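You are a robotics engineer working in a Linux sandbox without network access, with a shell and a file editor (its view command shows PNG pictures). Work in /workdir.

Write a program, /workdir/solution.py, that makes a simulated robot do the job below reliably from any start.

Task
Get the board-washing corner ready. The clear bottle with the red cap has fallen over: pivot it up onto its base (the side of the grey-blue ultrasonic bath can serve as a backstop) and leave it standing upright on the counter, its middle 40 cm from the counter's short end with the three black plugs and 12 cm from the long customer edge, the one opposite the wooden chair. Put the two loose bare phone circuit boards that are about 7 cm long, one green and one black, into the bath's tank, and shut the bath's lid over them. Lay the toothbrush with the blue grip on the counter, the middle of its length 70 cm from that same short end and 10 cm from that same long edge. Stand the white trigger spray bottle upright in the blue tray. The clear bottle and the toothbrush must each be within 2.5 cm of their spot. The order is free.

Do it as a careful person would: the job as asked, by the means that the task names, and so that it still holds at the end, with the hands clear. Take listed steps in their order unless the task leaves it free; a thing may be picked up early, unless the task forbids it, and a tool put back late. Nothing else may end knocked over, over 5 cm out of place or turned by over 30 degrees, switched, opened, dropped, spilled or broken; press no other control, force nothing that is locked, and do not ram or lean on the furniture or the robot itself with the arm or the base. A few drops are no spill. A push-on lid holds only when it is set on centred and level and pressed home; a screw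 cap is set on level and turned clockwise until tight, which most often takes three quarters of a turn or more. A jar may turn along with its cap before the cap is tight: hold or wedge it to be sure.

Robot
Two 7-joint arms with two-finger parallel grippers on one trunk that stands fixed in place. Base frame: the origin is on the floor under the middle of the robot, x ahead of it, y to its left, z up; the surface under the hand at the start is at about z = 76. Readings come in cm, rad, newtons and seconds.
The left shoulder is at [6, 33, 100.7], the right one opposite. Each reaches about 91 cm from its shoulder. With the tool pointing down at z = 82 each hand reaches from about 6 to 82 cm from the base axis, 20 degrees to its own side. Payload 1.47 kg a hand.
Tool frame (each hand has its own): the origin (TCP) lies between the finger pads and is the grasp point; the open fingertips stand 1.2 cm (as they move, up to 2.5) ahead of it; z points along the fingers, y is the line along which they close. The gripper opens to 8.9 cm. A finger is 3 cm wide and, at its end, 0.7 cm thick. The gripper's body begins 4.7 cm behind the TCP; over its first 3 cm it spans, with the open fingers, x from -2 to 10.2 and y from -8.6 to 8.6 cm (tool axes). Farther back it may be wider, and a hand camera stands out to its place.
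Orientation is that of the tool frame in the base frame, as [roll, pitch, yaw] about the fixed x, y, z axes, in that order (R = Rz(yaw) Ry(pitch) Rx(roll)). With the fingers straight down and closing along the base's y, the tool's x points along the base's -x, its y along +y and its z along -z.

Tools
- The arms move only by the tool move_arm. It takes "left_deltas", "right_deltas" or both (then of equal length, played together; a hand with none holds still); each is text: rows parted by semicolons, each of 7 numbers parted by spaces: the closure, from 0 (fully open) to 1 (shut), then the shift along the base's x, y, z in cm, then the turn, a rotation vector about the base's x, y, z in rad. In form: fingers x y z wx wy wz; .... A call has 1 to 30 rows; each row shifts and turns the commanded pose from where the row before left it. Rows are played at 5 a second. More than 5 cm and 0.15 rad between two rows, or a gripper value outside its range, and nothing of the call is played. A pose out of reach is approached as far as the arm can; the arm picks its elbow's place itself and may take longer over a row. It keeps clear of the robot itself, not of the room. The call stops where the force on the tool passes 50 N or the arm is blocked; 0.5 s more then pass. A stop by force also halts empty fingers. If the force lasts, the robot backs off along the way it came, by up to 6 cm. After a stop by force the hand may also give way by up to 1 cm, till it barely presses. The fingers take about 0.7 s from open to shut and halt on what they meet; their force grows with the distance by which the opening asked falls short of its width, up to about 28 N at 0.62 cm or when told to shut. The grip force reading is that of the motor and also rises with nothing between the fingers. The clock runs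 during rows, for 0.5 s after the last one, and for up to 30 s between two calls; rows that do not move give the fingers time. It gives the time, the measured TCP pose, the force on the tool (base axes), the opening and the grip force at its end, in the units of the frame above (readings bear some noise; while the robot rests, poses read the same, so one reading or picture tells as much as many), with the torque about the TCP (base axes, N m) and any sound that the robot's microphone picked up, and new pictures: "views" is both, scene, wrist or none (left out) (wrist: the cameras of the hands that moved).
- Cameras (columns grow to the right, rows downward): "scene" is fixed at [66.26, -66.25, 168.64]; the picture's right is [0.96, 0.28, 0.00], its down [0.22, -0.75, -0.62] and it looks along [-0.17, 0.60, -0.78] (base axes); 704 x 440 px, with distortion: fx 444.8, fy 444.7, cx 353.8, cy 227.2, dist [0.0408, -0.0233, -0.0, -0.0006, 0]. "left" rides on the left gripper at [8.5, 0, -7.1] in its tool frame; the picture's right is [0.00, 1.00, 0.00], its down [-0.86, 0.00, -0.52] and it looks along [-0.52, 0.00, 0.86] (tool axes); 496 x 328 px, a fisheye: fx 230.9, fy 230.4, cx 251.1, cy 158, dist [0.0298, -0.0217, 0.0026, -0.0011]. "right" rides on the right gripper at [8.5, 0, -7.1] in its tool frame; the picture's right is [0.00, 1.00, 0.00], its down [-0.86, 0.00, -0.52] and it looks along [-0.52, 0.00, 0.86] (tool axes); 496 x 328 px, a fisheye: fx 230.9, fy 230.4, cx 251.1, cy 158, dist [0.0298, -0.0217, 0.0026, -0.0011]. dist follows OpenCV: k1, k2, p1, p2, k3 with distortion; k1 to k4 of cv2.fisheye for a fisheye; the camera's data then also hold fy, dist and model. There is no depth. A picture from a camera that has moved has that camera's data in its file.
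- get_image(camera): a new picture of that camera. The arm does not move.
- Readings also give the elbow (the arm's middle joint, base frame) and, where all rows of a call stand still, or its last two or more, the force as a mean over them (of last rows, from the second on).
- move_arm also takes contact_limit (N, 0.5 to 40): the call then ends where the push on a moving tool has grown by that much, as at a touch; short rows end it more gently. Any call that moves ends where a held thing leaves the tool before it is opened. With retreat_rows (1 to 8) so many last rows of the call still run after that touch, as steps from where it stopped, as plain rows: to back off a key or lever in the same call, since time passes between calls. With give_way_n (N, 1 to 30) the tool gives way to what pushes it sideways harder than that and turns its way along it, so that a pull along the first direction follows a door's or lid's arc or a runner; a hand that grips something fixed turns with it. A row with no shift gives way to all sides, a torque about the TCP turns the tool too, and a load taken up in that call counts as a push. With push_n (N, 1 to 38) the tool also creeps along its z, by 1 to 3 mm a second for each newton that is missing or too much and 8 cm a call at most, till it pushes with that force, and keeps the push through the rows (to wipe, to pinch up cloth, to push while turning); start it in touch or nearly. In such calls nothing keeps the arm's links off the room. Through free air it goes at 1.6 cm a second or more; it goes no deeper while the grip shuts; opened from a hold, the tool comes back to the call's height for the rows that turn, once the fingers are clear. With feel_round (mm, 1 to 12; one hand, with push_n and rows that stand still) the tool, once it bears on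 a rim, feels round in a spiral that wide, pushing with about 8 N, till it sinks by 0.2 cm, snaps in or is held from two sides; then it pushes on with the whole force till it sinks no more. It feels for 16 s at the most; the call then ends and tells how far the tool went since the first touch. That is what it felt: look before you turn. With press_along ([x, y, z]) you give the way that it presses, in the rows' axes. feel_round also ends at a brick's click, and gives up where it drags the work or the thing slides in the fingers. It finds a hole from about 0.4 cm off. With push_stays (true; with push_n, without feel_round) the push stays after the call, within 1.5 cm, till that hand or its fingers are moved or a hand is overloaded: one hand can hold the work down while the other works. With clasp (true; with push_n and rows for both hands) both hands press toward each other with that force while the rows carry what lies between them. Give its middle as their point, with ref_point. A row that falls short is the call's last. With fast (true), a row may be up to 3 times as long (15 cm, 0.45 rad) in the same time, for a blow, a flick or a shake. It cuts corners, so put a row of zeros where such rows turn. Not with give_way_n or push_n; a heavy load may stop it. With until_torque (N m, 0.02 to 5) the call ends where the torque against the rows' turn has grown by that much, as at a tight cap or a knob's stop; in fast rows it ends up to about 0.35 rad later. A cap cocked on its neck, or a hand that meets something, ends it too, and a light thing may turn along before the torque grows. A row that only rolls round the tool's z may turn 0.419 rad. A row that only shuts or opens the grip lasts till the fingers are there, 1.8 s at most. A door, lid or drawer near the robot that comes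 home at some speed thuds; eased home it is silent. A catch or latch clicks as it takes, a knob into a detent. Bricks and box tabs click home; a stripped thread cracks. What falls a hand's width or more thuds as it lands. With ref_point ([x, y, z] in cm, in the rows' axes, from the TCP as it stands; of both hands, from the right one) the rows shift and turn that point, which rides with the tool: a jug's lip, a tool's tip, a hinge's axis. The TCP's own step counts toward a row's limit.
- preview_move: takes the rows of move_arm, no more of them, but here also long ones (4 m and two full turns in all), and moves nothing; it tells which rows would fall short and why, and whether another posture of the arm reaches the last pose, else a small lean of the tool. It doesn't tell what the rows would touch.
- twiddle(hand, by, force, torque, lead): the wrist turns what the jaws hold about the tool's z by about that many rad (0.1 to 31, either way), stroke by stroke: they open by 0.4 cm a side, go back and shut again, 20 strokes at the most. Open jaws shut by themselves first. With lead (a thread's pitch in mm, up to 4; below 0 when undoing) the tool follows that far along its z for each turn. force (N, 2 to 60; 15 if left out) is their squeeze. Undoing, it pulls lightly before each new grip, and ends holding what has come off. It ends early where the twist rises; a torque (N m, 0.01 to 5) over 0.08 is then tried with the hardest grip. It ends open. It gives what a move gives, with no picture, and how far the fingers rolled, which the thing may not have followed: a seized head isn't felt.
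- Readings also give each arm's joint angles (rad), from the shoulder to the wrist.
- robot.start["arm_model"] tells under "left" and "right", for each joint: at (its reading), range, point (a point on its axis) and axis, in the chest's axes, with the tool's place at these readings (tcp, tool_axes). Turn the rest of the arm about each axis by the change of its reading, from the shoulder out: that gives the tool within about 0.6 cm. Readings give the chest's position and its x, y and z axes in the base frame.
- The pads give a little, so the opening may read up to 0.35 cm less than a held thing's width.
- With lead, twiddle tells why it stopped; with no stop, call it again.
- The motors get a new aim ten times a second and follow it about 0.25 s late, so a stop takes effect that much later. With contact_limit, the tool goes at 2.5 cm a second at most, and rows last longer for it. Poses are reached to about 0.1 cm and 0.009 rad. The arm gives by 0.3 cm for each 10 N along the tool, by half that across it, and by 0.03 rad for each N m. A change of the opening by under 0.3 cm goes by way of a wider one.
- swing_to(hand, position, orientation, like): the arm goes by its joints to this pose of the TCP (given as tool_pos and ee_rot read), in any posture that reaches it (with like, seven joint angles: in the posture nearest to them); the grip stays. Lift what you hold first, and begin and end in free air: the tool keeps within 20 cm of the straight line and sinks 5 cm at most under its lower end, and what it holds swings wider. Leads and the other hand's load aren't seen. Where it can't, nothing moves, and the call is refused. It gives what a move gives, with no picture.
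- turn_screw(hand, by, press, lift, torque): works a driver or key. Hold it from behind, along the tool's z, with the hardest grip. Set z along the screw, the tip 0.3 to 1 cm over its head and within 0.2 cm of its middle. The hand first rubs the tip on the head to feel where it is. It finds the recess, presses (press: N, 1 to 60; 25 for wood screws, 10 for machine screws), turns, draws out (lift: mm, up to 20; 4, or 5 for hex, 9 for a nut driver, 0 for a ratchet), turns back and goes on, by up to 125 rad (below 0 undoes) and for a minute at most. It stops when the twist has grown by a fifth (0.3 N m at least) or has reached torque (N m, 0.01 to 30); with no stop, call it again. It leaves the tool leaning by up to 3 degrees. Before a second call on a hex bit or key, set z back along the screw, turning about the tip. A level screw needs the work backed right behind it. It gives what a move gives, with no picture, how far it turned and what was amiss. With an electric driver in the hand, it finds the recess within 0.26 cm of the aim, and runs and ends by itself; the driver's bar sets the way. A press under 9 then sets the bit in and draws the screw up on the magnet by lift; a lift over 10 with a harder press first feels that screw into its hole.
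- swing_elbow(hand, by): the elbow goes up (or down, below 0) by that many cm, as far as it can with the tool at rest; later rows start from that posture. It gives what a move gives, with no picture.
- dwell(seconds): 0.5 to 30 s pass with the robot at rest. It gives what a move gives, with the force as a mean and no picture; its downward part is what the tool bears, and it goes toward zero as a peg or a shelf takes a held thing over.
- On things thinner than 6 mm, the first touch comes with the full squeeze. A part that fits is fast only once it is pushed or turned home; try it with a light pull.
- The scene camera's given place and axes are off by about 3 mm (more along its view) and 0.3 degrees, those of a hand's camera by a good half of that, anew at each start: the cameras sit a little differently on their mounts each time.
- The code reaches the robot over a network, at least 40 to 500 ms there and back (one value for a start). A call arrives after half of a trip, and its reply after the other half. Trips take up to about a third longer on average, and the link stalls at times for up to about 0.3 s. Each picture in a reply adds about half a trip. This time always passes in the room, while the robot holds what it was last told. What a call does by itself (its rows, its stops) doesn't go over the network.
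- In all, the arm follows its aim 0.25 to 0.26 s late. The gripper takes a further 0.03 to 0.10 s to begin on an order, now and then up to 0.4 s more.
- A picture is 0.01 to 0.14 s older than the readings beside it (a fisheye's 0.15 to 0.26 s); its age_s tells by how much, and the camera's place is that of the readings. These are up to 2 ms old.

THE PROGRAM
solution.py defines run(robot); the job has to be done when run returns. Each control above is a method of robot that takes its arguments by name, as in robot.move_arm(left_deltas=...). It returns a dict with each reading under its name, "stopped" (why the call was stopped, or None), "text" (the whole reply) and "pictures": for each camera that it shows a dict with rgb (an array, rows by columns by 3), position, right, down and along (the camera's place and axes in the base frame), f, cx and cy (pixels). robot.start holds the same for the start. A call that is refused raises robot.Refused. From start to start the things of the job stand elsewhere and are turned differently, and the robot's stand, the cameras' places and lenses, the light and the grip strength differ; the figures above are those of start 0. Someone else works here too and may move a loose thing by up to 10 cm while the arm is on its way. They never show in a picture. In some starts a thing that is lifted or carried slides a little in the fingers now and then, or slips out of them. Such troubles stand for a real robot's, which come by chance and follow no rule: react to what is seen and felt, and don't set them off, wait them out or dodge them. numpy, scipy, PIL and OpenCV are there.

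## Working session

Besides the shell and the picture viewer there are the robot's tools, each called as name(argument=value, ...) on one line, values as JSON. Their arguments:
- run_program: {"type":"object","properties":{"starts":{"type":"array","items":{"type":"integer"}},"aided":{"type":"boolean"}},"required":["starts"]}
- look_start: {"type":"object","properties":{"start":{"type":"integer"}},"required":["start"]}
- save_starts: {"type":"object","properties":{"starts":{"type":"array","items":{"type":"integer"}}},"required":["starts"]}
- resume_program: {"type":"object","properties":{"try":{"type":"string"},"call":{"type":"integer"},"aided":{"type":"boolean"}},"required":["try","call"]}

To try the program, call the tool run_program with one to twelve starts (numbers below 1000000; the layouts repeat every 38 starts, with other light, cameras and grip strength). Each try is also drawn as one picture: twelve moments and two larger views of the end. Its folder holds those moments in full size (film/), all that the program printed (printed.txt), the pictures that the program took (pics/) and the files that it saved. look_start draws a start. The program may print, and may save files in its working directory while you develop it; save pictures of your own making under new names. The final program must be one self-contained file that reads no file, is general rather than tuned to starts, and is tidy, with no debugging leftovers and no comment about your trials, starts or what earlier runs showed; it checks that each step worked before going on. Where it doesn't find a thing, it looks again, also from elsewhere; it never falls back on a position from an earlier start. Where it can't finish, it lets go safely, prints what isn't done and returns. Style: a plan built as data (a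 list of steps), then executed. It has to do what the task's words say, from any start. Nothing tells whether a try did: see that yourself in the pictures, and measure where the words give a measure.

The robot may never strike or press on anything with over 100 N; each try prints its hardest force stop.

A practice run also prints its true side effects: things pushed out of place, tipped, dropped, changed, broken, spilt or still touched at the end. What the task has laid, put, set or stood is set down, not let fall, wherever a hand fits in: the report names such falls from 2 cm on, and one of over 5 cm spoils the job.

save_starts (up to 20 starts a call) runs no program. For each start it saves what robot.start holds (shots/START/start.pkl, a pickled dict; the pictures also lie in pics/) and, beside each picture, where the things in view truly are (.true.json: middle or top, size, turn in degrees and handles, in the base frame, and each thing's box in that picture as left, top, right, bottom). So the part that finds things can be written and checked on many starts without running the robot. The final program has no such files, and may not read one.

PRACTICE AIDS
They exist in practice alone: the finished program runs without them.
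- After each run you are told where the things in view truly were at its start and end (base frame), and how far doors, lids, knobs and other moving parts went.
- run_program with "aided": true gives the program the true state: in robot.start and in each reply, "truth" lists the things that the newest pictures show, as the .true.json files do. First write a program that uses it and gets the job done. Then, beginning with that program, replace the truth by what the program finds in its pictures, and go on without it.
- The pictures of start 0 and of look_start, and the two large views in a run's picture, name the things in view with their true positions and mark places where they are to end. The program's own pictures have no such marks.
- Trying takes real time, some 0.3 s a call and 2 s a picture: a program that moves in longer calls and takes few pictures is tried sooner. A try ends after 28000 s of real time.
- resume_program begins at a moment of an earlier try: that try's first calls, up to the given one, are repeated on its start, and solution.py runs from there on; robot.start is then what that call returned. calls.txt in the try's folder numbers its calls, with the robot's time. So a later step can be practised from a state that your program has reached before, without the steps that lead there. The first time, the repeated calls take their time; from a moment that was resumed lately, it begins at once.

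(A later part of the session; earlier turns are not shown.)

```bash
cd /workdir && cat src/10_geometry.py src/20_shapes.py src/30_planning.py
```

```text
"""Get the board-washing corner ready.

PLAN, at the end of the file, lists the steps. Each step finds its thing in the pictures, searches
for a way that the arm can follow clear of everything else, looks again from close by, acts, and
checks the result. Lengths are in cm and angles in degrees unless a name says otherwise.
"""
import heapq
from collections import defaultdict
from contextlib import suppress
from dataclasses import dataclass, field
from functools import cache, partial
from itertools import product
from operator import attrgetter, itemgetter
from typing import Callable, NamedTuple

import cv2
import numpy as np
from scipy.spatial.transform import Rotation

# ------------------------------------------------------------------------------------ geometry

X, Y, UP = np.eye(3)
TOP = 76.0                                  # height of the counter
HANDS = ("left", "right")


class Trouble(Exception):
    """A step can't go on as planned."""


def unit(vector):
    return vector / np.linalg.norm(vector, axis=-1, keepdims=True)


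def turn(axis, degrees):
    return Rotation.from_rotvec(np.radians(degrees) * np.asarray(axis, float)).as_matrix()


def heading(vector):
    return np.degrees(np.arctan2(vector[1], vector[0]))


def wrapped(degrees):
    return (degrees + 180) % 360 - 180


def apart(a, b):
    """Level distance between points."""
    return np.linalg.norm((np.asarray(a) - b)[..., :2], axis=-1)


class Pose(NamedTuple):
    p: np.ndarray
    R: np.ndarray

    @property
    def yaw(self):
        return heading(self.R[:, 0])

    def at(self, local):
        return self.p + np.asarray(local, float) @ self.R.T

    def local(self, points):
        return (np.asarray(points, float) - self.p) @ self.R

    def times(self, other):
        return Pose(self.at(other.p), self.R @ other.R)

    def inverse(self):
        return Pose(-self.p @ self.R, self.R.T)

    def shifted(self, shift):
        return Pose(self.p + shift, self.R)

    def raised(self, by):
        return self.shifted(by * UP)

    def backed(self, by):
        return self.shifted(-by * self.R[:, 2])

    def offset(self, other):
        """Shift and rotation vector (rad) that lead from this pose to the other."""
        return other.p - self.p, Rotation.from_matrix(other.R @ self.R.T).as_rotvec()

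    def near(self, other, cm, degrees):
        shift, spin = self.offset(other)
        return np.linalg.norm(shift) < cm and np.linalg.norm(spin) < np.radians(degrees)


def level(point, yaw=0.0):
    """The pose of a thing that rests on the counter under the point."""
    return Pose(np.array([point[0], point[1], TOP]), turn(UP, yaw))


def downward(yaw, pitch=0.0, roll=0.0):
    """Tool axes with the camera side toward yaw; pitch leans the fingertips toward that side."""
    return turn(UP, yaw) @ turn(X, roll) @ turn(Y, -pitch) @ np.diag([1.0, -1.0, -1.0])


def between(poses, step, step_rad):
    """Positions and axes along the straight lines through the poses, without the first."""
    points, axes = [], []
    for a, b in zip(poses, poses[1:]):
        shift, spin = a.offset(b)
        count = int(max(np.linalg.norm(shift) / step, np.linalg.norm(spin) / step_rad)) + 1
        part = np.arange(1, count + 1)[:, None] / count
        points.append(a.p + part * shift)
        axes.append(Rotation.from_rotvec(part * spin).as_matrix() @ a.R)
    return np.concatenate(points), np.concatenate(axes)


# -------------------------------------------------------------------------------------- shapes
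# A shape is a list of rounded boxes (middle, half sizes of the core, radius) in a thing's frame.
# The counter's frame starts at the corner of the customer edge and the end with the plugs; its x
# leads away from the customer edge and its y off the end, so the counter lies at y < 0.

BOTTLE_SPOT = (12.0, -40.0, 0.0)
BRUSH_SPOT = (10.0, -70.0, 0.0)
BOARDS = ("green board", "black board")

CAP_HEIGHT = 19.05                          # of the cap's middle over the bottle's base
BOTTLE_RADIUS = 3.25
BOTTLE_WEIGHT = 2.6                         # N
HEEL = 0.8                                  # rounding of the edge of the bottle's base
BOARD_LENGTH = 7.2
TANK_FLOOR = 5.3
HINGE = np.array([-5.2, 0.0, 10.1])         # the lid's, in the bath's frame
LID_OPEN = 100.0
LID_SKIN = 0.3                              # the lid's outer face over its hinge
TRAY_FLOOR = 0.35
SHOULDERS = np.array([[6, 33, 100.7], [6, -33, 100.7]])
HEAD_HEIGHT = 25.9                          # where the sprayer's head is held


def block(low, high):
    low, high = np.array(low, float), np.array(high, float)
    return (low + high) / 2, (high - low) / 2, 0.0


def rod(low, high, radius):
    return *block(low, high)[:2], radius


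def ball(middle, radius):
    return rod(middle, middle, radius)


SHAPES = {
    "counter": [block((0, -160, -30), (80, 0, 0)),
                block((29, -160, 0), (80, -46, 2.5))],              # small things lying about
    "fixtures": [block((26.4, -5.1, 0), (60, 0, 16.3)),             # socket board
                 block((24.9, -4.7, 0), (26.4, -0.8, 0.6)),         # its foot
                 block((27.6, -6.2, 5), (59, -5, 15)),              # sockets
                 block((29, -9, 7), (55, -5, 14)),                  # plugs
                 block((31, -24, 0), (34, -4, 4)),                  # cord
                 block((48.5, -39, 0), (60, -15, 9.5)),             # warmer
                 block((42, -104, 0), (66, -86, 9)),                # soldering stand
                 block((26, -160, 0), (60, -136, 14)),              # meter and its stand
                 block((-60, -165, 0), (80, -160, 120))],           # wall
    "bath": [block((-5.2, -7.8, 0), (-3.6, 7.8, 9.8)), block((3.6, -7.8, 0), (5.2, 7.8, 9.8)),
             block((-5.2, -7.8, 0), (5.2, -6.4, 9.8)), block((-5.2, 6.4, 0), (5.2, 7.8, 9.8)),
             block((-5.2, -13.6, 0), (5.2, -7.8, 7.4))],
    "lid": [block((0, -7.8, -0.2), (10.4, 7.8, 0.3)), block((8.3, -2.9, 0), (9.3, 2.9, 2.6))],
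    "bottle": [rod((-1, -1, 2.3), (1, 1, 9.5), 2.2), ball((0, 0, 12.8), 2.9),
               rod((0, 0, 15.5), (0, 0, 18.8), 1.9)],
    "board": [block((-3.6, -2.2, 0), (3.6, 2.2, 0.3))],
    "brush": [rod((-8.8, 0, 0.8), (8.8, 0, 0.8), 0.8)],
    "tray": [block((-8, -5, 0), (8, 5, 1.6))],
    "sprayer": [rod((-2.8, -0.6, 2.3), (2.8, 0.6, 11), 2.3), rod((-1, 0, 15), (1, 0, 15), 2.4),
                rod((0, 0, 17), (0, 0, 22), 1.6), rod((-5, -0.4, 23.6), (3, 0.4, 26), 1.0),
                rod((-4.2, 0, 20.2), (-4.2, 0, 23), 0.7)],
    "robot": [block((-15, -48, 66), (17, 48, 75)), rod((-12, 0, 75), (-12, 0, 200), 4),
              *(rod(shoulder - 25 * UP, shoulder, 6.5) for shoulder in SHOULDERS)],
}
SHAPES.update(dict.fromkeys(BOARDS, SHAPES["board"]))

WIDEST = 8.9
PAD_RADIUS = 0.38
LENS = np.array([8.5, 0, -7.1])             # the hand's camera in the tool frame
CLEAR_RAY = np.array([-0.39, 0, 0.92])      # a line of sight that passes the fingers
PALM = [rod((-1.1, -4.2, -9.3), (2.0, 4.2, -5.7), 1.0), rod((-1.1, -2.2, -13.5), (1.3, 2.2, -11.5), 2.6),
        rod((0, 0, -23), (0, 0, -17), 4.4), rod((-5.35, -1.7, -11.65), (-5.35, 1.7, -8.65), 0.35),
        ball((9.3, 0, -8.3), 1.9), ball((7, 0, -10.2), 0.9), ball((5.3, 0, -11.4), 0.9)]


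def spheres(shape, pose=None):
    """Rows of x, y, z, radius that fill the shape."""
    rows = []
    for middle, half, radius in shape:
        ticks = [np.linspace(-h, h, int(np.ceil(h / 1.25)) + 1) for h in half]
        rows += [(*(middle + offset), radius) for offset in product(*ticks)]
    rows = np.array(rows)
    if pose is not None:
        rows[:, :3] = pose.at(rows[:, :3])
    return rows


def fingertip(opening):
    """How far the fingertips stand ahead of the TCP."""
    return np.interp(opening, [0, 1.8, 3.6, 4.9, 6.2, 7.6, 8.9], [2.45, 2.5, 2.44, 2.3, 2.08, 1.71, 1.24])


def mirrored(rows):
    return np.vstack([rows, rows * [1, -1, 1, 1]])


@cache
def finger_spheres(opening):
    y, z = opening / 2, fingertip(opening)
    return mirrored(spheres([rod((-1.17, y + PAD_RADIUS, z - 3.7), (1.17, y + PAD_RADIUS, z - PAD_RADIUS), PAD_RADIUS),
                             rod((-0.6, y + 0.85, z - 3.4), (0.6, y + 0.85, z - 1.4), 0.42)]))


@cache
def palm_spheres(opening):
    y, z = opening / 2, fingertip(opening)
    links = [rod((-0.7, y + 0.7, z - 4.7), (0.7, y + 0.7, z - 4.7), 0.8),
             rod((-0.5, y + 2.0, z - 6.2), (0.5, y + 2.0, z - 6.2), 0.85),
             ball((0, y + 3.3, z - 8.0), 0.95), ball((0, y / 2 + 4.2, z / 2 - 8.5), 0.9)]
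    return np.vstack([mirrored(spheres(links)), spheres(PALM)])


def underside(rows, axes):
    """Height of the lowest point of spheres in the tool frame, over the TCP."""
    return np.min(rows[:, :3] @ axes[2] - rows[:, 3])


def resting(point, axes, opening):
    """The tool pose whose fingertips stand astride the point, their lowest corner at its height."""
    corner = np.array([-1.17 * np.tanh(15 * axes[2, 0]), 0, fingertip(opening) - PAD_RADIUS])
    place = point - axes @ corner
    place[2] = point[2] - underside(finger_spheres(opening), axes)
    return Pose(place, axes)


def lid_pose(bath, degrees):
    return bath.times(Pose(HINGE, turn(Y, -degrees)))


class Solids:
    """The shapes of things at their poses, ready for distance queries."""

    def __init__(self, poses):
        boxes = [(name, pose, *box) for name, pose in poses.items() for box in SHAPES[name]]
        self.names = np.array([box[0] for box in boxes])
        self.axes = np.array([pose.R for _, pose, *_ in boxes])
        self.middles = np.array([pose.at(middle) for _, pose, middle, *_ in boxes])
        self.halves = np.array([box[3] for box in boxes])
        self.radii = np.array([box[4] for box in boxes])

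    def gaps(self, points, without=(), within=12.0):
        """Distance from each point to the nearest solid, at most `within`."""
        flat = points.reshape(-1, 3)
        extents = np.einsum("mij,mj->mi", np.abs(self.axes), self.halves) + self.radii[:, None] + within
        close = ((self.middles + extents > flat.min(0)) & (self.middles - extents < flat.max(0))).all(1)
        least = np.full(len(flat), within)
        for i in np.flatnonzero(close & ~np.isin(self.names, without)):
            x, y, z = np.abs(self.axes[i].T @ (flat - self.middles[i]).T) - self.halves[i][:, None]
            outside = np.sqrt(np.maximum(x, 0) ** 2 + np.maximum(y, 0) ** 2 + np.maximum(z, 0) ** 2)
            inside = np.minimum(np.maximum(np.maximum(x, y), z), 0)
            least = np.minimum(least, outside + inside - self.radii[i])
        return least.reshape(points.shape[:-1])

    def clearance(self, rows, points, axes, without):
        """Least distance of spheres in the tool frame as the tool runs through the poses."""
        middles = points[:, None] + rows[:, :3] @ axes.transpose(0, 2, 1)
        return np.min(self.gaps(middles, without, within=8.0) - rows[:, 3])


# ------------------------------------------------------------------------------------ planning

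SAFE_HEIGHT = TOP + 38.0                    # the TCP clears everything on the counter here
LEAST_GAP = 0.15


class Arm:
    """Kinematics of one arm, for many postures at once."""

    def __init__(self, model, chest):
        self.zero = np.array(model["at"])
        self.low, self.high = np.array(model["range"]).T
        self.points = chest.at(model["point"])
        self.axes = unit(np.array(model["axis"]) @ chest.R.T)
        self.tool = chest.times(Pose(np.array(model["tcp"]), np.array(model["tool_axes"]).T))
        self.cross = np.array([np.cross(np.eye(3), axis) for axis in self.axes])
        self.shoulder, elbow, wrist = self.points[[0, 3, 4]]
        self.span = np.linalg.norm(elbow - self.shoulder) + np.linalg.norm(wrist - elbow)
        self.wrist = self.tool.local(wrist)

    def forward(self, joints):
        """TCP, tool axes, and a point and the axis of each joint."""
        angle = (joints - self.zero)[..., None, None]
        turns = np.eye(3) + np.sin(angle) * self.cross + (1 - np.cos(angle)) * (self.cross @ self.cross)
        R, shift = np.tile(np.eye(3), (len(joints), 1, 1)), 0.0
        points, axes = np.empty((2, len(joints), 7, 3))
        for j in range(7):
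            points[:, j], axes[:, j] = R @ self.points[j] + shift, R @ self.axes[j]
            R = R @ turns[:, j]
            shift = points[:, j] - R @ self.points[j]
        return R @ self.tool.p + shift, R @ self.tool.R, points, axes

    def solve(self, joints, point, tool_axes, rounds):
        """Least joint motion toward a pose, as the arm itself makes it; also tells which arrived."""
        for _ in range(rounds):
            tcp, R, points, axes = self.forward(joints)
            spin = Rotation.from_matrix(tool_axes @ R.transpose(0, 2, 1)).as_rotvec()
            error = np.hstack([(point - tcp) / 30, spin])
            J = np.concatenate([np.cross(axes, tcp[:, None] - points) / 30, axes], 2)
            step = (J @ np.linalg.solve(J.transpose(0, 2, 1) @ J + 3e-4 * np.eye(6), error[..., None]))[..., 0]
            joints = joints + step / np.maximum(1, np.abs(step).max(1, keepdims=True) / 0.4)
        return joints, np.linalg.norm(error, axis=1) < 0.005

    def reaches(self, pose):
        x, y, z = pose.local(self.shoulder)
        return np.hypot(np.hypot(x, y) - np.hypot(*self.wrist[:2]), z - self.wrist[2]) < self.span - 0.3

    def postures(self, pose):
        """Elbow-up postures that reach the pose."""
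        facing = np.radians(heading(pose.p - self.shoulder)) * self.axes[0, 2]
        seeds = np.array([[facing + swivel, 0.2, -swivel, 1.6, 0, 1.3, roll]
                          for swivel in (-0.9, 0, 0.9) for roll in (-2.1, 0, 2.1)])
        joints, arrived = self.solve(seeds, pose.p, pose.R, 20)
        return (joints[arrived] + np.pi) % (2 * np.pi) - np.pi

    def comfort(self, joints, solids, without, cramped):
        """Above zero where a posture is usable, and higher the more room it leaves."""
        margin, most_folded, least_bent = (0.1, 2.92, -1.0) if cramped else (0.2, 2.68, 0.35)
        to_limit = np.minimum(joints - self.low, self.high - joints).min(1) - margin
        elbow = np.minimum(joints[:, 3] - 0.62, most_folded - joints[:, 3]) * 4
        wrist = np.minimum(joints[:, 5] - least_bent, 2.75 - joints[:, 5]) * 2
        points = self.forward(joints)[2]
        forearm = np.linspace(points[:, 3], points[:, 4], 8)[1:]
        room = (solids.gaps(forearm, without).min(0) - 7) / 5
        elbow_up = (points[:, 3, 2] - self.shoulder[2] + 2) / 25
        return np.min([to_limit, elbow, wrist, room, elbow_up], axis=0)

    def above(self, pose):
        """A pose at the safe height near this one, from which the arm can swing."""
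        out = (pose.p - self.shoulder) * [1, 1, 0]
        place = self.shoulder + unit(out) * np.clip(np.linalg.norm(out), 30, 52)
        lean = np.cross(pose.R[:, 2], -UP)
        upright = Rotation.from_rotvec(lean * max(0, 1 - 0.3 / (np.linalg.norm(lean) + 1e-9))).as_matrix()
        return Pose(np.array([place[0], place[1], SAFE_HEIGHT]), upright @ pose.R)


@dataclass
class Leg:
    """A stretch of motion in straight lines through poses."""
    poses: list
    opening: float
    touches: tuple = ()                     # things that the fingers and the load may touch
    carries: str = ""                       # the thing in the hand
    load: np.ndarray = None                 # its spheres in the tool frame
    room: float = 1.5                       # clearance wished for
    grip: tuple = None                      # how the fingers shut at its end
    onward: Callable = None                 # the ways to go on from a pose with the thing held

    def clearance(self, start, solids):
        points, axes = between([start, *self.poses], 1.5, 0.1)
        front = finger_spheres(self.opening)
        if self.load is not None:
            front = np.vstack([front, self.load])
        return min(solids.clearance(front, points, axes, (self.carries, "counter", *self.touches)),
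                   solids.clearance(palm_spheres(self.opening), points, axes, (self.carries,)))


@dataclass
class Option:
    """One way to do a stage of a step; `then` yields the ways to do the next stage."""
    cost: float
    legs: dict
    then: Callable = None

    @property
    def poses(self):
        return [pose for leg in self.legs.values() for pose in leg.poses]


@dataclass
class Route:
    """Track of postures through some legs; each row of the arrays is one way to begin."""
    joints: np.ndarray
    comfort: np.ndarray
    first: np.ndarray                       # the posture to swing to, or NaN to go on from here
    legs: dict = field(default_factory=dict)
    hand: str = ""

    def extended(self, arm, poses, rate):
        joints, comfort, trail = self.joints, self.comfort, []
        if not len(joints):
            return self
        for point, axes in zip(*between(poses, 4.0, 0.2)):
            after, arrived = arm.solve(joints, point, axes, 4)
            comfort = np.where(arrived & (np.abs(after - joints).max(1) < 0.7), comfort, -1)
            joints = after
            trail.append(after)
            if comfort.max() < 0:
                break
        comfort = np.minimum(comfort, rate(np.vstack(trail)).reshape(len(trail), -1).min(0))
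        usable = comfort > 0
        return Route(joints[usable], comfort[usable], self.first[usable], self.legs, self.hand)

    @property
    def poses(self):
        return [pose for leg in self.legs.values() for pose in leg.poses]

    @property
    def swing(self):
        """The posture to swing to first, or None if the arm can go on from where it is."""
        direct = np.isnan(self.first[:, 0])
        twisted = np.abs(np.nan_to_num(self.first[:, 2]))
        best = np.argmax(np.minimum(self.comfort, 0.6) + 0.45 * direct - 0.1 * twisted)
        return None if direct[best] else self.first[best]


class Planner:
    """Searches options, cheapest first, for one that an arm can follow clear of everything."""

    def __init__(self, arms, poses, joints, solids, approve=lambda route: True):
        self.arms, self.poses, self.joints, self.solids, self.approve = arms, poses, joints, solids, approve
        self.effort = 0                     # tracks that may still be tried
        self.cramped = False                # whether postures near the joints' ends will do

    def fresh(self, options, avoid=()):
        """A route for either hand, which may begin with a swing; `avoid` holds hands with first poses."""
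        entries = [(self.strain(hand, option.poses[0]), hand, option) for option in options for hand in HANDS
                   if not any(hand == other and option.poses[0].near(pose, 2.5, 10) for other, pose in avoid)]
        return self.search(lambda: self.cheapest(entries, self.lead_in))

    def onward(self, options, hand):
        """A route that goes straight on from where the hand is."""
        options = list(options)
        return self.search(lambda: self.follow_up(options, self.here(hand), self.poses[hand]))

    def search(self, plan):
        for cramped in (False, True):
            self.cramped, self.effort = cramped, 600
            if route := plan():
                return route
        return None

    def track(self, route, poses, carried=()):
        arm = self.arms[route.hand]
        return route.extended(arm, poses, lambda joints: arm.comfort(joints, self.solids, carried, self.cramped))

    def follow_up(self, options, route, end):
        return self.cheapest([(0, route.hand, option) for option in options], lambda *_: route, end)

    def here(self, hand):
        return Route(self.joints[hand][None], np.ones(1), np.full((1, 7), np.nan), hand=hand)

    def strain(self, hand, start):
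        """Favours the nearer arm, and a way that begins where the hand already is."""
        return 0.1 * abs(apart(start.p, self.arms[hand].shoulder) - 45) - 1.5 * start.near(self.poses[hand], 12, 25)

    def lead_in(self, hand, option):
        """The ways to reach the option's first pose: straight from here, or from a swing above it."""
        arm, leg = self.arms[hand], option.legs["look"]
        start, high = leg.poses[0], arm.above(leg.poses[0])
        postures = arm.postures(high)
        swung = Route(postures, np.ones(len(postures)), postures, hand=hand)
        ways = [(self.here(hand), self.poses[hand]), (swung, high)]
        needed = min(2.5, leg.clearance(start, self.solids) - 0.5)
        routes = [self.track(route, [origin, start]) for route, origin in ways
                  if leg.clearance(origin, self.solids) > needed]
        if routes:
            return Route(*(np.concatenate([getattr(route, name) for route in routes])
                           for name in ("joints", "comfort", "first")), hand=hand)
        return None

    def penalty(self, option, start):
        """The cost of passing close to things, or None if the option would touch one."""
        total = 0.0
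        for leg in option.legs.values():
            gap = leg.clearance(start, self.solids)
            if gap < LEAST_GAP:
                return None
            total += 6 * max(0, leg.room - gap)
            start = leg.poses[-1]
        return total

    def cheapest(self, entries, begin, end=None):
        queue = [(extra + option.cost, i, False, hand, option) for i, (extra, hand, option) in enumerate(entries)]
        heapq.heapify(queue)
        while queue and self.effort > 0:
            cost, i, weighed, hand, option = heapq.heappop(queue)
            arm, poses = self.arms[hand], option.poses
            start = poses[0] if end is None else end
            if not weighed:
                penalty = self.penalty(option, start) if all(map(arm.reaches, poses)) else None
                if penalty is not None:
                    heapq.heappush(queue, (cost + penalty, i, True, hand, option))
                continue
            self.effort -= 1
            route = begin(hand, option)
            carried = tuple(leg.carries for leg in option.legs.values())
            route = route and self.track(route, [start, *poses], carried)
            if not route or not len(route.joints):
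                continue
            route.legs = {**route.legs, **option.legs}
            if option.then:
                route = self.follow_up(option.then(), route, poses[-1])
            elif not self.approve(route):
                route, self.effort = None, self.effort - 60
            if route:
                return route
        return None
```

```bash
cd /workdir && cat src/35_options.py src/40_rig.py
```

```text
# ------------------------------------------------------------------------- ways to do each step


class Grip(NamedTuple):
    opening: float                          # while the fingers come and go
    width: float                            # of the thing between them
    on_counter: bool = False                # the fingertips feel for the counter first
    press: float = 0.0                      # and stay pressed to it by this much


BRUSH_GRIP = Grip(3.2, 1.35, True, -0.1)
END_GRIP = Grip(8.55, BOARD_LENGTH, True, 0.12)
SIDE_GRIP = Grip(6.0, 4.4, True, 0.08)
CAP_GRIP = Grip(6.4, 3.45)
HEAD_GRIP = Grip(6.4, 2.45)
LID_OPENING = 8.45
LOOK_BACK = 9.0
LEANS = (0, 15, -15, 30, -30)


def leaning(yaws, pitches=LEANS, rolls=(0,)):
    """Tool axes to choose from, each with its cost."""
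    return [(0.03 * abs(pitch) + 0.15 * abs(roll), downward(yaw, pitch, roll))
            for yaw, pitch, roll in product(yaws, pitches, rolls)]


def both_ways(yaw):
    return yaw, yaw + 180


def views_of(point, yaws, pitches):
    """High poses from which a hand's camera has the point in clear view; the first ones are preferred."""
    for (i, yaw), (j, pitch) in product(enumerate(yaws), enumerate(pitches)):
        axes = downward(yaw, pitch)
        ray, lens = axes @ CLEAR_RAY, axes @ LENS
        place = point - lens + ray * (SAFE_HEIGHT + lens[2] - point[2]) / ray[2]
        yield Option(0.2 * i + 0.7 * j, {"look": Leg([Pose(place, axes)], WIDEST)})


def top_views(point, counter):
    return views_of(point, counter.yaw + np.array([0, 30, -30, 70, -70]), (23, 35, 10, 48))


def side_views(sprayer):
    return views_of(sprayer.at((0, 0, 20)), sprayer.yaw + np.array([90, -90, 55, -55, 125, -125]), (55, -9))


def tank_views(bath):
    for pitch in (0, 14, 24):
        yield Option(0.05 * pitch, {"look": Leg([Pose(bath.at((0, 0, 27)), downward(bath.yaw, pitch))], WIDEST)})


def ways_up(arm, pose, opening):
    for back, rise in ((0, 0), (0, 5), (5, 0), (0, 12), (5, 8), (0, 20)):
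        poses = [pose.backed(back).raised(rise), arm.above(pose)]
        yield Option(0.01 * (back + rise), {"rise": Leg(poses, opening, room=3.0)})


def picks(name, thing, grip, grasps, then):
    """Take hold of a thing; `then(held, grasp)` yields what follows, given its pose in the tool frame."""
    for cost, grasp in grasps:
        follow = partial(then, grasp.inverse().times(thing))
        for extra, look in ((0, grasp.backed(LOOK_BACK)), (0.5, grasp.raised(LOOK_BACK))):
            legs = {"look": Leg([look], grip.opening),
                    "reach": Leg([grasp], grip.opening, (name,), room=0.8, grip=grip, onward=follow)}
            yield Option(cost + extra, legs, partial(follow, grasp))


def holding(name, grip, held):
    return partial(Leg, opening=grip.width, carries=name, load=spheres(SHAPES[name], held))


def puts(name, grip, goals, height, held, start, touches=(), room=1.5, vias=((),)):
    """Carry a held thing, its underside so high over the counter, and set it down at one of the goals."""
    laden = holding(name, grip, held)
    lifted = start.raised(TOP + height - start.times(held).p[2])
    for (cost, goal), via in product(goals, vias):
        end = goal.times(held.inverse())
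        bends = [lifted.shifted((point - lifted.at(held.p)) * [1, 1, 0]) for point in via]
        yield Option(cost + len(via) + 0.4 * np.linalg.norm(start.offset(end)[1]), {
            "lift": laden([lifted], touches=(*BOARDS, "tray"), room=0.3),
            "carry": laden([*bends, end.raised(TOP + height - goal.p[2])], room=min(room, 1.0)),
            "lower": laden([end], touches=touches, room=room),
            "leave": Leg([end.raised(6)], grip.opening, touches, carries=name, room=0)})


def free_places(things, name):
    """Places on the customer side, with their distances to the nearest other thing."""
    places = things["counter"].at([(x, y, 0) for x in range(6, 23, 4) for y in range(-60, -5, 4)])
    return places, Solids(things).gaps(places + UP, ("counter", name), within=20.0)


def brush_options(things):
    brush, counter = things["brush"], things["counter"]
    goals = [(np.hypot(*shift) * 2, level(counter.at(np.add(BRUSH_SPOT, (*shift, 0))), brush.yaw + spin))
             for spin in (0, 20, -20, 45, -45, 70, -70, 90, -90)
             for shift in ((0, 0), (-1.2, 0), (1.2, 0), (0, 1.2), (0, -1.2))]
    grasps = [(cost, resting(level(brush.at((-2.3, 0, 0))).p, axes, BRUSH_GRIP.opening))
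              for cost, axes in leaning(both_ways(brush.yaw), (*LEANS, 42, -42), (0, 8, -8))]
    return picks("brush", brush, BRUSH_GRIP, grasps, partial(puts, "brush", BRUSH_GRIP, goals, 4.0))


def face_up(board):
    """The turn that tells which face of a board lies up."""
    return Pose(np.zeros(3), turn(X, 180 * (board.R[2, 2] < 0)))


def tank_puts(things, name, held, start):
    """Carry a board over the open lid, leaning the hand as far as the reach needs, and down into the tank."""
    bath, laden = things["bath"], holding(name, END_GRIP, held)
    lifted = start.raised(TOP + 23 - start.times(held).p[2])
    for (tilt, lean), x, yaw in product(((0, 0), (0, 14), (3, 17), (5, 19), (7, 21)), (0.2, 0.6, 1.0), (90, -90)):
        goal = Pose(np.array([x, 0, TANK_FLOOR + 0.04 * tilt]), turn(Y, -tilt) @ turn(UP, yaw))
        end = bath.times(goal).times(face_up(things[name])).times(held.inverse())
        over, inside = (Pose(end.p + height * UP, turn(bath.R[:, 1], -degrees) @ end.R)
                        for height, degrees in ((18.5, lean - tilt), (6, (lean - tilt) / 5)))
        yield Option(0.05 * lean + 0.5 * x + 0.4 * np.linalg.norm(start.offset(end)[1]), {
            "lift": laden([lifted], touches=BOARDS, room=0.3),
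            "carry": laden([over]),
            "lower": laden([inside, end], touches=BOARDS, room=0.8),
            "leave": Leg([inside, over], END_GRIP.opening, BOARDS, room=0)})


def end_grasp(board, axes):
    return resting(level(board.p).p + 0.6 * unit(axes[:, 0] * [1, 1, 0]), axes, END_GRIP.opening)


def tank_options(things, name):
    """Hold a board by its ends, the one grip that fits into the tank."""
    board = things[name]
    grasps = [(4 * cost, end_grasp(board, axes)) for cost, axes in leaning(both_ways(board.yaw + 90), (0, 7, -7))]
    return picks(name, board, END_GRIP, grasps, partial(tank_puts, things, name))


def roomy_places(things, name):
    """Places, with their costs, where a board could be held by its ends; the nearest and freest first."""
    solids, found = Solids(things), []
    for place, gap in zip(*free_places(things, name)):
        grasp = end_grasp(level(place), downward(things["bath"].yaw))
        room = min(gap - 4, Leg([grasp], END_GRIP.opening, carries=name).clearance(grasp.raised(23), solids))
        cramped = 2 * max(0, 3.5 - room) + max(0, 38 - apart(SHOULDERS, place).min())
        if room > 1:
            found.append((0.05 * apart(place, things[name].p) + cramped, place))
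    return sorted(found, key=itemgetter(0))


def shift_options(things, name):
    """Hold a board in any way and lay it where there is room to hold it by its ends."""
    board = things[name]
    goals = [(cost, level(place, things["bath"].yaw + spin).times(face_up(board)))
             for cost, place in roomy_places(things, name)[:4] for spin in (90, -90, 60, -60, 120, -120)]
    for grip, across, points in ((SIDE_GRIP, 0, ((-0.8, 0, 0), (-2.4, 0, 0), (0.6, 0, 0))), (END_GRIP, 90, ((0, -0.7, 0),))):
        grasps = [(2 * cost + 0.5 * rank, resting(level(board.at(point)).p, axes, grip.opening))
                  for cost, axes in leaning(both_ways(board.yaw + across), (*LEANS, 42, -42))
                  for rank, point in enumerate(points)]
        yield from picks(name, board, grip, grasps, partial(puts, name, grip, goals, 1.2))


def drags(places, board, name, start):
    laden = holding(name, Grip(0, 0), start.inverse().times(board))
    for cost, place in places:
        end = start.shifted(place - level(board.p).p)
        path = [start.shifted(0.25 * (end.p - start.p)), end]
        yield Option(cost, {"free": laden(path[:1], touches=(*BOARDS, "bath", "bottle", "fixtures"), room=0),
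                            "drag": laden(path[1:], touches=BOARDS, room=0.5),
                            "leave": Leg([end.backed(LOOK_BACK)], 0, BOARDS, room=0)})


def drag_options(things, name):
    """Slide a board that can't be held to a roomy place, with the shut fingers pressed on top of it."""
    board, places = things[name], roomy_places(things, name)[:12]
    others = [things[other].p for other in BOARDS if other != name and other in things]
    for u, (cost, axes) in product((-0.3, -2.2, 1.6), leaning(range(0, 360, 30), (0, 20, -20, 35, -35, 48, -48))):
        point = level(board.at((u, -0.3, 0))).p + 0.35 * UP
        start = resting(point, axes, 0)
        crowded = sum(max(0, 5 - apart(point, other)) for other in others)
        yield Option(cost + 0.3 * abs(u) + crowded, {
            "look": Leg([start.backed(LOOK_BACK)], SIDE_GRIP.opening),
            "reach": Leg([start], 0, BOARDS, room=0.8)}, partial(drags, places, board, name, start))


def on_heel(foot, yaw, degrees):
    """The bottle, its cap toward yaw, rolled up so far on the edge of its base."""
    heel = level(foot, yaw).at((-HEEL * np.radians(degrees), 0, HEEL))
    axes = turn(UP, yaw) @ turn(Y, 90 - degrees)
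    return Pose(heel - axes @ (BOTTLE_RADIUS - HEEL, 0, HEEL), axes)


def pivots(things, held, grasp):
    """Pivot the bottle on the edge of its base, which slides clear of the open lid meanwhile.

    The bottle may also turn about that edge on its way up, to keep the wrist within reach.
    """
    bottle, laden = things["bottle"], holding("bottle", CAP_GRIP, held)
    yaw = heading(bottle.R[:, 2])
    foot = level(bottle.at((0, 0, HEEL)), yaw)
    for back, aside, spin in product((0, 4, 8, 11), (0, 4, -4), (0, 45, -45, 75, -75, 100, -100)):
        arc = [on_heel(foot.at(np.array([back, aside, 0]) * min(1, degrees / 65) ** 0.7),
                       yaw + spin * (degrees / 92) ** 2, degrees) for degrees in np.linspace(0, 92, 22)[1:]]
        if min(things["counter"].local(arc[-1].p)[:2] * (1, -1)) < 6:
            continue
        on_board = sum(apart(arc[-1].p, things[name].p) < 5.5 for name in BOARDS if name in things)
        poses = [pose.times(held.inverse()) for pose in arc]
        yield Option(0.1 * back + 0.2 * abs(aside) + 0.01 * abs(spin) + on_board, {
            "raise": laden(poses[:3], touches=("bath", "tray", *BOARDS), room=0.5),
            "pivot": laden(poses[3:], touches=BOARDS),
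            "leave": Leg([poses[-1].raised(7)], CAP_GRIP.opening, carries="bottle")})


def pivot_options(things):
    bottle = things["bottle"]
    cap, yaw = bottle.at((0, 0, CAP_HEIGHT)), heading(-bottle.R[:, 2])
    tools = [(0.03 * abs(slope - 66), axes) for slope in (44, 55, 66, 77, 88)
             for axes in (downward(yaw, 90 - slope), downward(yaw + 180, slope - 90))]
    grasps = [(cost, Pose(cap, axes).backed(0.5)) for cost, axes in tools]
    return picks("bottle", bottle, CAP_GRIP, grasps, partial(pivots, things))


def bottle_options(things, places):
    """Move the standing bottle, just clear of the counter, to one of the places, each with its cost."""
    bottle, counter = things["bottle"], things["counter"]
    goals = [(cost, level(place, bottle.yaw + spin)) for cost, place in places for spin in (0, 30, -30)]
    vias = [()] + [(counter.at((x, counter.local(end)[1], 0)),) for x in (6, 13, 20) for end in (bottle.p, places[0][1])]
    grasps = [(cost, Pose(bottle.at((0, 0, CAP_HEIGHT + 0.6)), axes))
              for cost, axes in leaning(range(0, 360, 30), (0, 20, -20))]
    return picks("bottle", bottle, CAP_GRIP, grasps,
                 partial(puts, "bottle", CAP_GRIP, goals, 0.9, room=0.5, vias=vias))


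def spot_options(things):
    shifts = ((0, 0, 0), (-1.2, 0, 0), (1.2, 0, 0), (0, 1.2, 0), (0, -1.2, 0))
    return bottle_options(things, [(2 * np.linalg.norm(shift), things["counter"].at(np.add(BOTTLE_SPOT, shift)))
                                   for shift in shifts])


def aside_options(things, boards):
    """Stand the bottle where it leaves room round the boards."""
    spot = things["counter"].at(BOTTLE_SPOT)
    places = [(0.1 * apart(place, spot) + sum(max(0, 17 - apart(place, things[name].p)) for name in boards), place)
              for place, gap in zip(*free_places(things, "bottle")) if gap > 5]
    return bottle_options(things, sorted(places, key=lambda entry: entry[0])[:8]) if places else []


def lid_options(things):
    """Push the lid along its arc with the fingertips, one on each side of its handle."""
    bath = things["bath"]
    for pitch, (yaw, side) in product((30, 22, 40, 50), ((bath.yaw, 1), (bath.yaw + 180, -1))):
        axes = downward(yaw, side * pitch)
        lids = [lid_pose(bath, degrees) for degrees in np.linspace(LID_OPEN, 0, 21)]
        arc = [lid.times(resting(np.array([7.5, 0, LID_SKIN]), lid.R.T @ axes, LID_OPENING)) for lid in lids]
        before = arc[0].shifted(2.5 * lids[0].R[:, 2])
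        yield Option(0.04 * abs(pitch - 30) + (side < 0), {
            "look": Leg([before.backed(LOOK_BACK)], LID_OPENING),
            "reach": Leg([before], LID_OPENING, room=0.5),
            "push": Leg(arc, LID_OPENING, ("bath",), carries="lid"),
            "leave": Leg([arc[-1].backed(LOOK_BACK)], LID_OPENING, ("bath",), carries="lid")})


def tray_puts(things, held, start):
    tray, counter = things["tray"], things["counter"]
    goals = [(0.1 * abs(spin) + abs(u), level(tray.at((u, 0, 0)), yaw + spin).raised(TRAY_FLOOR))
             for yaw in both_ways(tray.yaw) for spin in (0, 10, -10) for u in (0, 1, -1)]
    vias = [()] + [(counter.at((x, counter.local(end)[1], 0)),) for x in (6, 20, 30) for end in (start.p, tray.p)]
    return puts("sprayer", HEAD_GRIP, goals, 3.2, held, start, ("tray",), room=0.8, vias=vias)


def sprayer_options(things):
    sprayer = things["sprayer"]
    grasps = [(cost, Pose(sprayer.at((0, 0, HEAD_HEIGHT)), axes)) for cost, axes in leaning(both_ways(sprayer.yaw))]
    return picks("sprayer", sprayer, HEAD_GRIP, grasps, partial(tray_puts, things))


# ----------------------------------------------------------------------------------- the robot


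class Rig:
    """The robot, commanded by poses."""

    def __init__(self, robot):
        self.robot, self.readings = robot, dict(robot.start)
        chest = Pose(np.array(robot.start["chest position"]), np.array(robot.start["chest axes"]).T)
        self.arms = {hand: Arm(robot.start["arm_model"][hand], chest) for hand in HANDS}
        self.opening = dict.fromkeys(HANDS, WIDEST)

    def call(self, control, **arguments):
        try:
            return getattr(self.robot, control)(**arguments)
        except self.robot.Refused as refusal:
            raise Trouble(f"{control} was refused: {refusal}") from refusal

    def read(self, hand, name):
        return np.array(self.readings[f"{hand}_{name}"], float)

    def pose(self, hand):
        return Pose(self.read(hand, "tool_pos"), Rotation.from_euler("xyz", self.read(hand, "ee_rot")).as_matrix())

    def holds(self, hand, grip):
        return abs(self.read(hand, "grip_width") - grip.width) < 0.55

    def rows(self, hand, steps, openings):
        rows = np.column_stack([np.clip(1 - np.array(openings) / WIDEST, 0, 1), steps])
        return {f"{hand}_deltas": "; ".join(" ".join(f"{value:.4f}" for value in row) for row in rows)}

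    def play(self, hand, steps, openings=None, **options):
        """Plays rows of shift and turn, with the opening kept or given for each row."""
        openings = openings or [self.opening[hand]] * len(steps)
        self.opening[hand] = openings[-1]
        reply = self.call("move_arm", **self.rows(hand, steps, openings), **options)
        self.readings.update(reply)
        return reply

    def can_follow(self, route):
        poses = [self.pose(route.hand), *route.poses]
        steps = [np.concatenate(a.offset(b)) for a, b in zip(poses, poses[1:])]
        reply = self.call("preview_move", **self.rows(route.hand, steps, [self.opening[route.hand]] * len(steps)))
        return "would fall short" not in reply["text"]

    def move(self, hand, poses, pace=3.0, limit=None):
        """Follows straight lines through the poses; with a force limit, tells whether a touch ended it."""
        start = self.pose(hand)
        points, axes = between([start, *poses], pace, min(0.12, 0.07 * pace))
        before = np.concatenate([[start.R], axes[:-1]])
        spins = Rotation.from_matrix(axes @ before.transpose(0, 2, 1)).as_rotvec()
        steps = np.vstack([np.hstack([np.diff(points, axis=0, prepend=[start.p]), spins]), np.zeros(6)])
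        guard = {"contact_limit": limit} if limit else {}
        for first in range(0, len(steps), 30):
            stopped = self.play(hand, steps[first:first + 30], **guard)["stopped"]
            if stopped and limit and "as was asked" in stopped:
                return True
            if stopped:
                raise Trouble(f"the {hand} arm {stopped}")
        if not self.pose(hand).near(poses[-1], 1.2, 5):
            raise Trouble(f"the {hand} arm fell short of its pose")
        return False

    def swing(self, hand, pose, posture):
        angles = Rotation.from_matrix(pose.R).as_euler("xyz")
        reply = self.call("swing_to", hand=hand, position=pose.p.tolist(), orientation=angles.tolist(),
                          like=posture.tolist())
        self.readings.update(reply)
        if reply["stopped"]:
            raise Trouble(f"the {hand} arm {reply['stopped']}")

    def open(self, hand, opening):
        if abs(opening - self.opening[hand]) > 0.05:
            self.play(hand, np.zeros((2, 6)), [opening] * 2)

    def squeeze(self, hand, grip):
        """Shuts the fingers on a thing; the hand draws back as much as the fingertips advance."""
        openings = np.linspace(self.opening[hand], grip.width, 4)
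        steps = np.zeros((6, 6))
        if grip.on_counter:
            steps[:3, :3] = -np.diff(fingertip(openings))[:, None] * self.pose(hand).R[:, 2] + grip.press / 3 * -UP
        self.play(hand, steps, [*openings[1:], *[max(0.0, grip.width - 1.2)] * 3])

    def body(self):
        """Spheres that fill both arms and hands."""
        rows = []
        for hand, arm in self.arms.items():
            joints = arm.forward(self.read(hand, "joint angles")[None])[2][0]
            links = np.vstack([np.linspace(a, b, 10) for a, b in zip(joints[[0, 3, 4]], joints[[3, 4, 6]])])
            opening = round(float(self.read(hand, "grip_width")), 1)
            gripper = np.vstack([finger_spheres(opening), palm_spheres(opening)])
            gripper[:, :3] = self.pose(hand).at(gripper[:, :3])
            rows += [np.column_stack([links, np.full(len(links), 5.5)]), gripper]
        return np.vstack(rows)

    def views(self):
        return [View(picture, self.body()) for picture in self.readings["pictures"].values()]

    def look(self, hand):
        """Lets the hand come to rest and takes pictures from it and from the scene camera."""
        self.play(hand, np.zeros((2, 6)), views="both")
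        return self.views()
```

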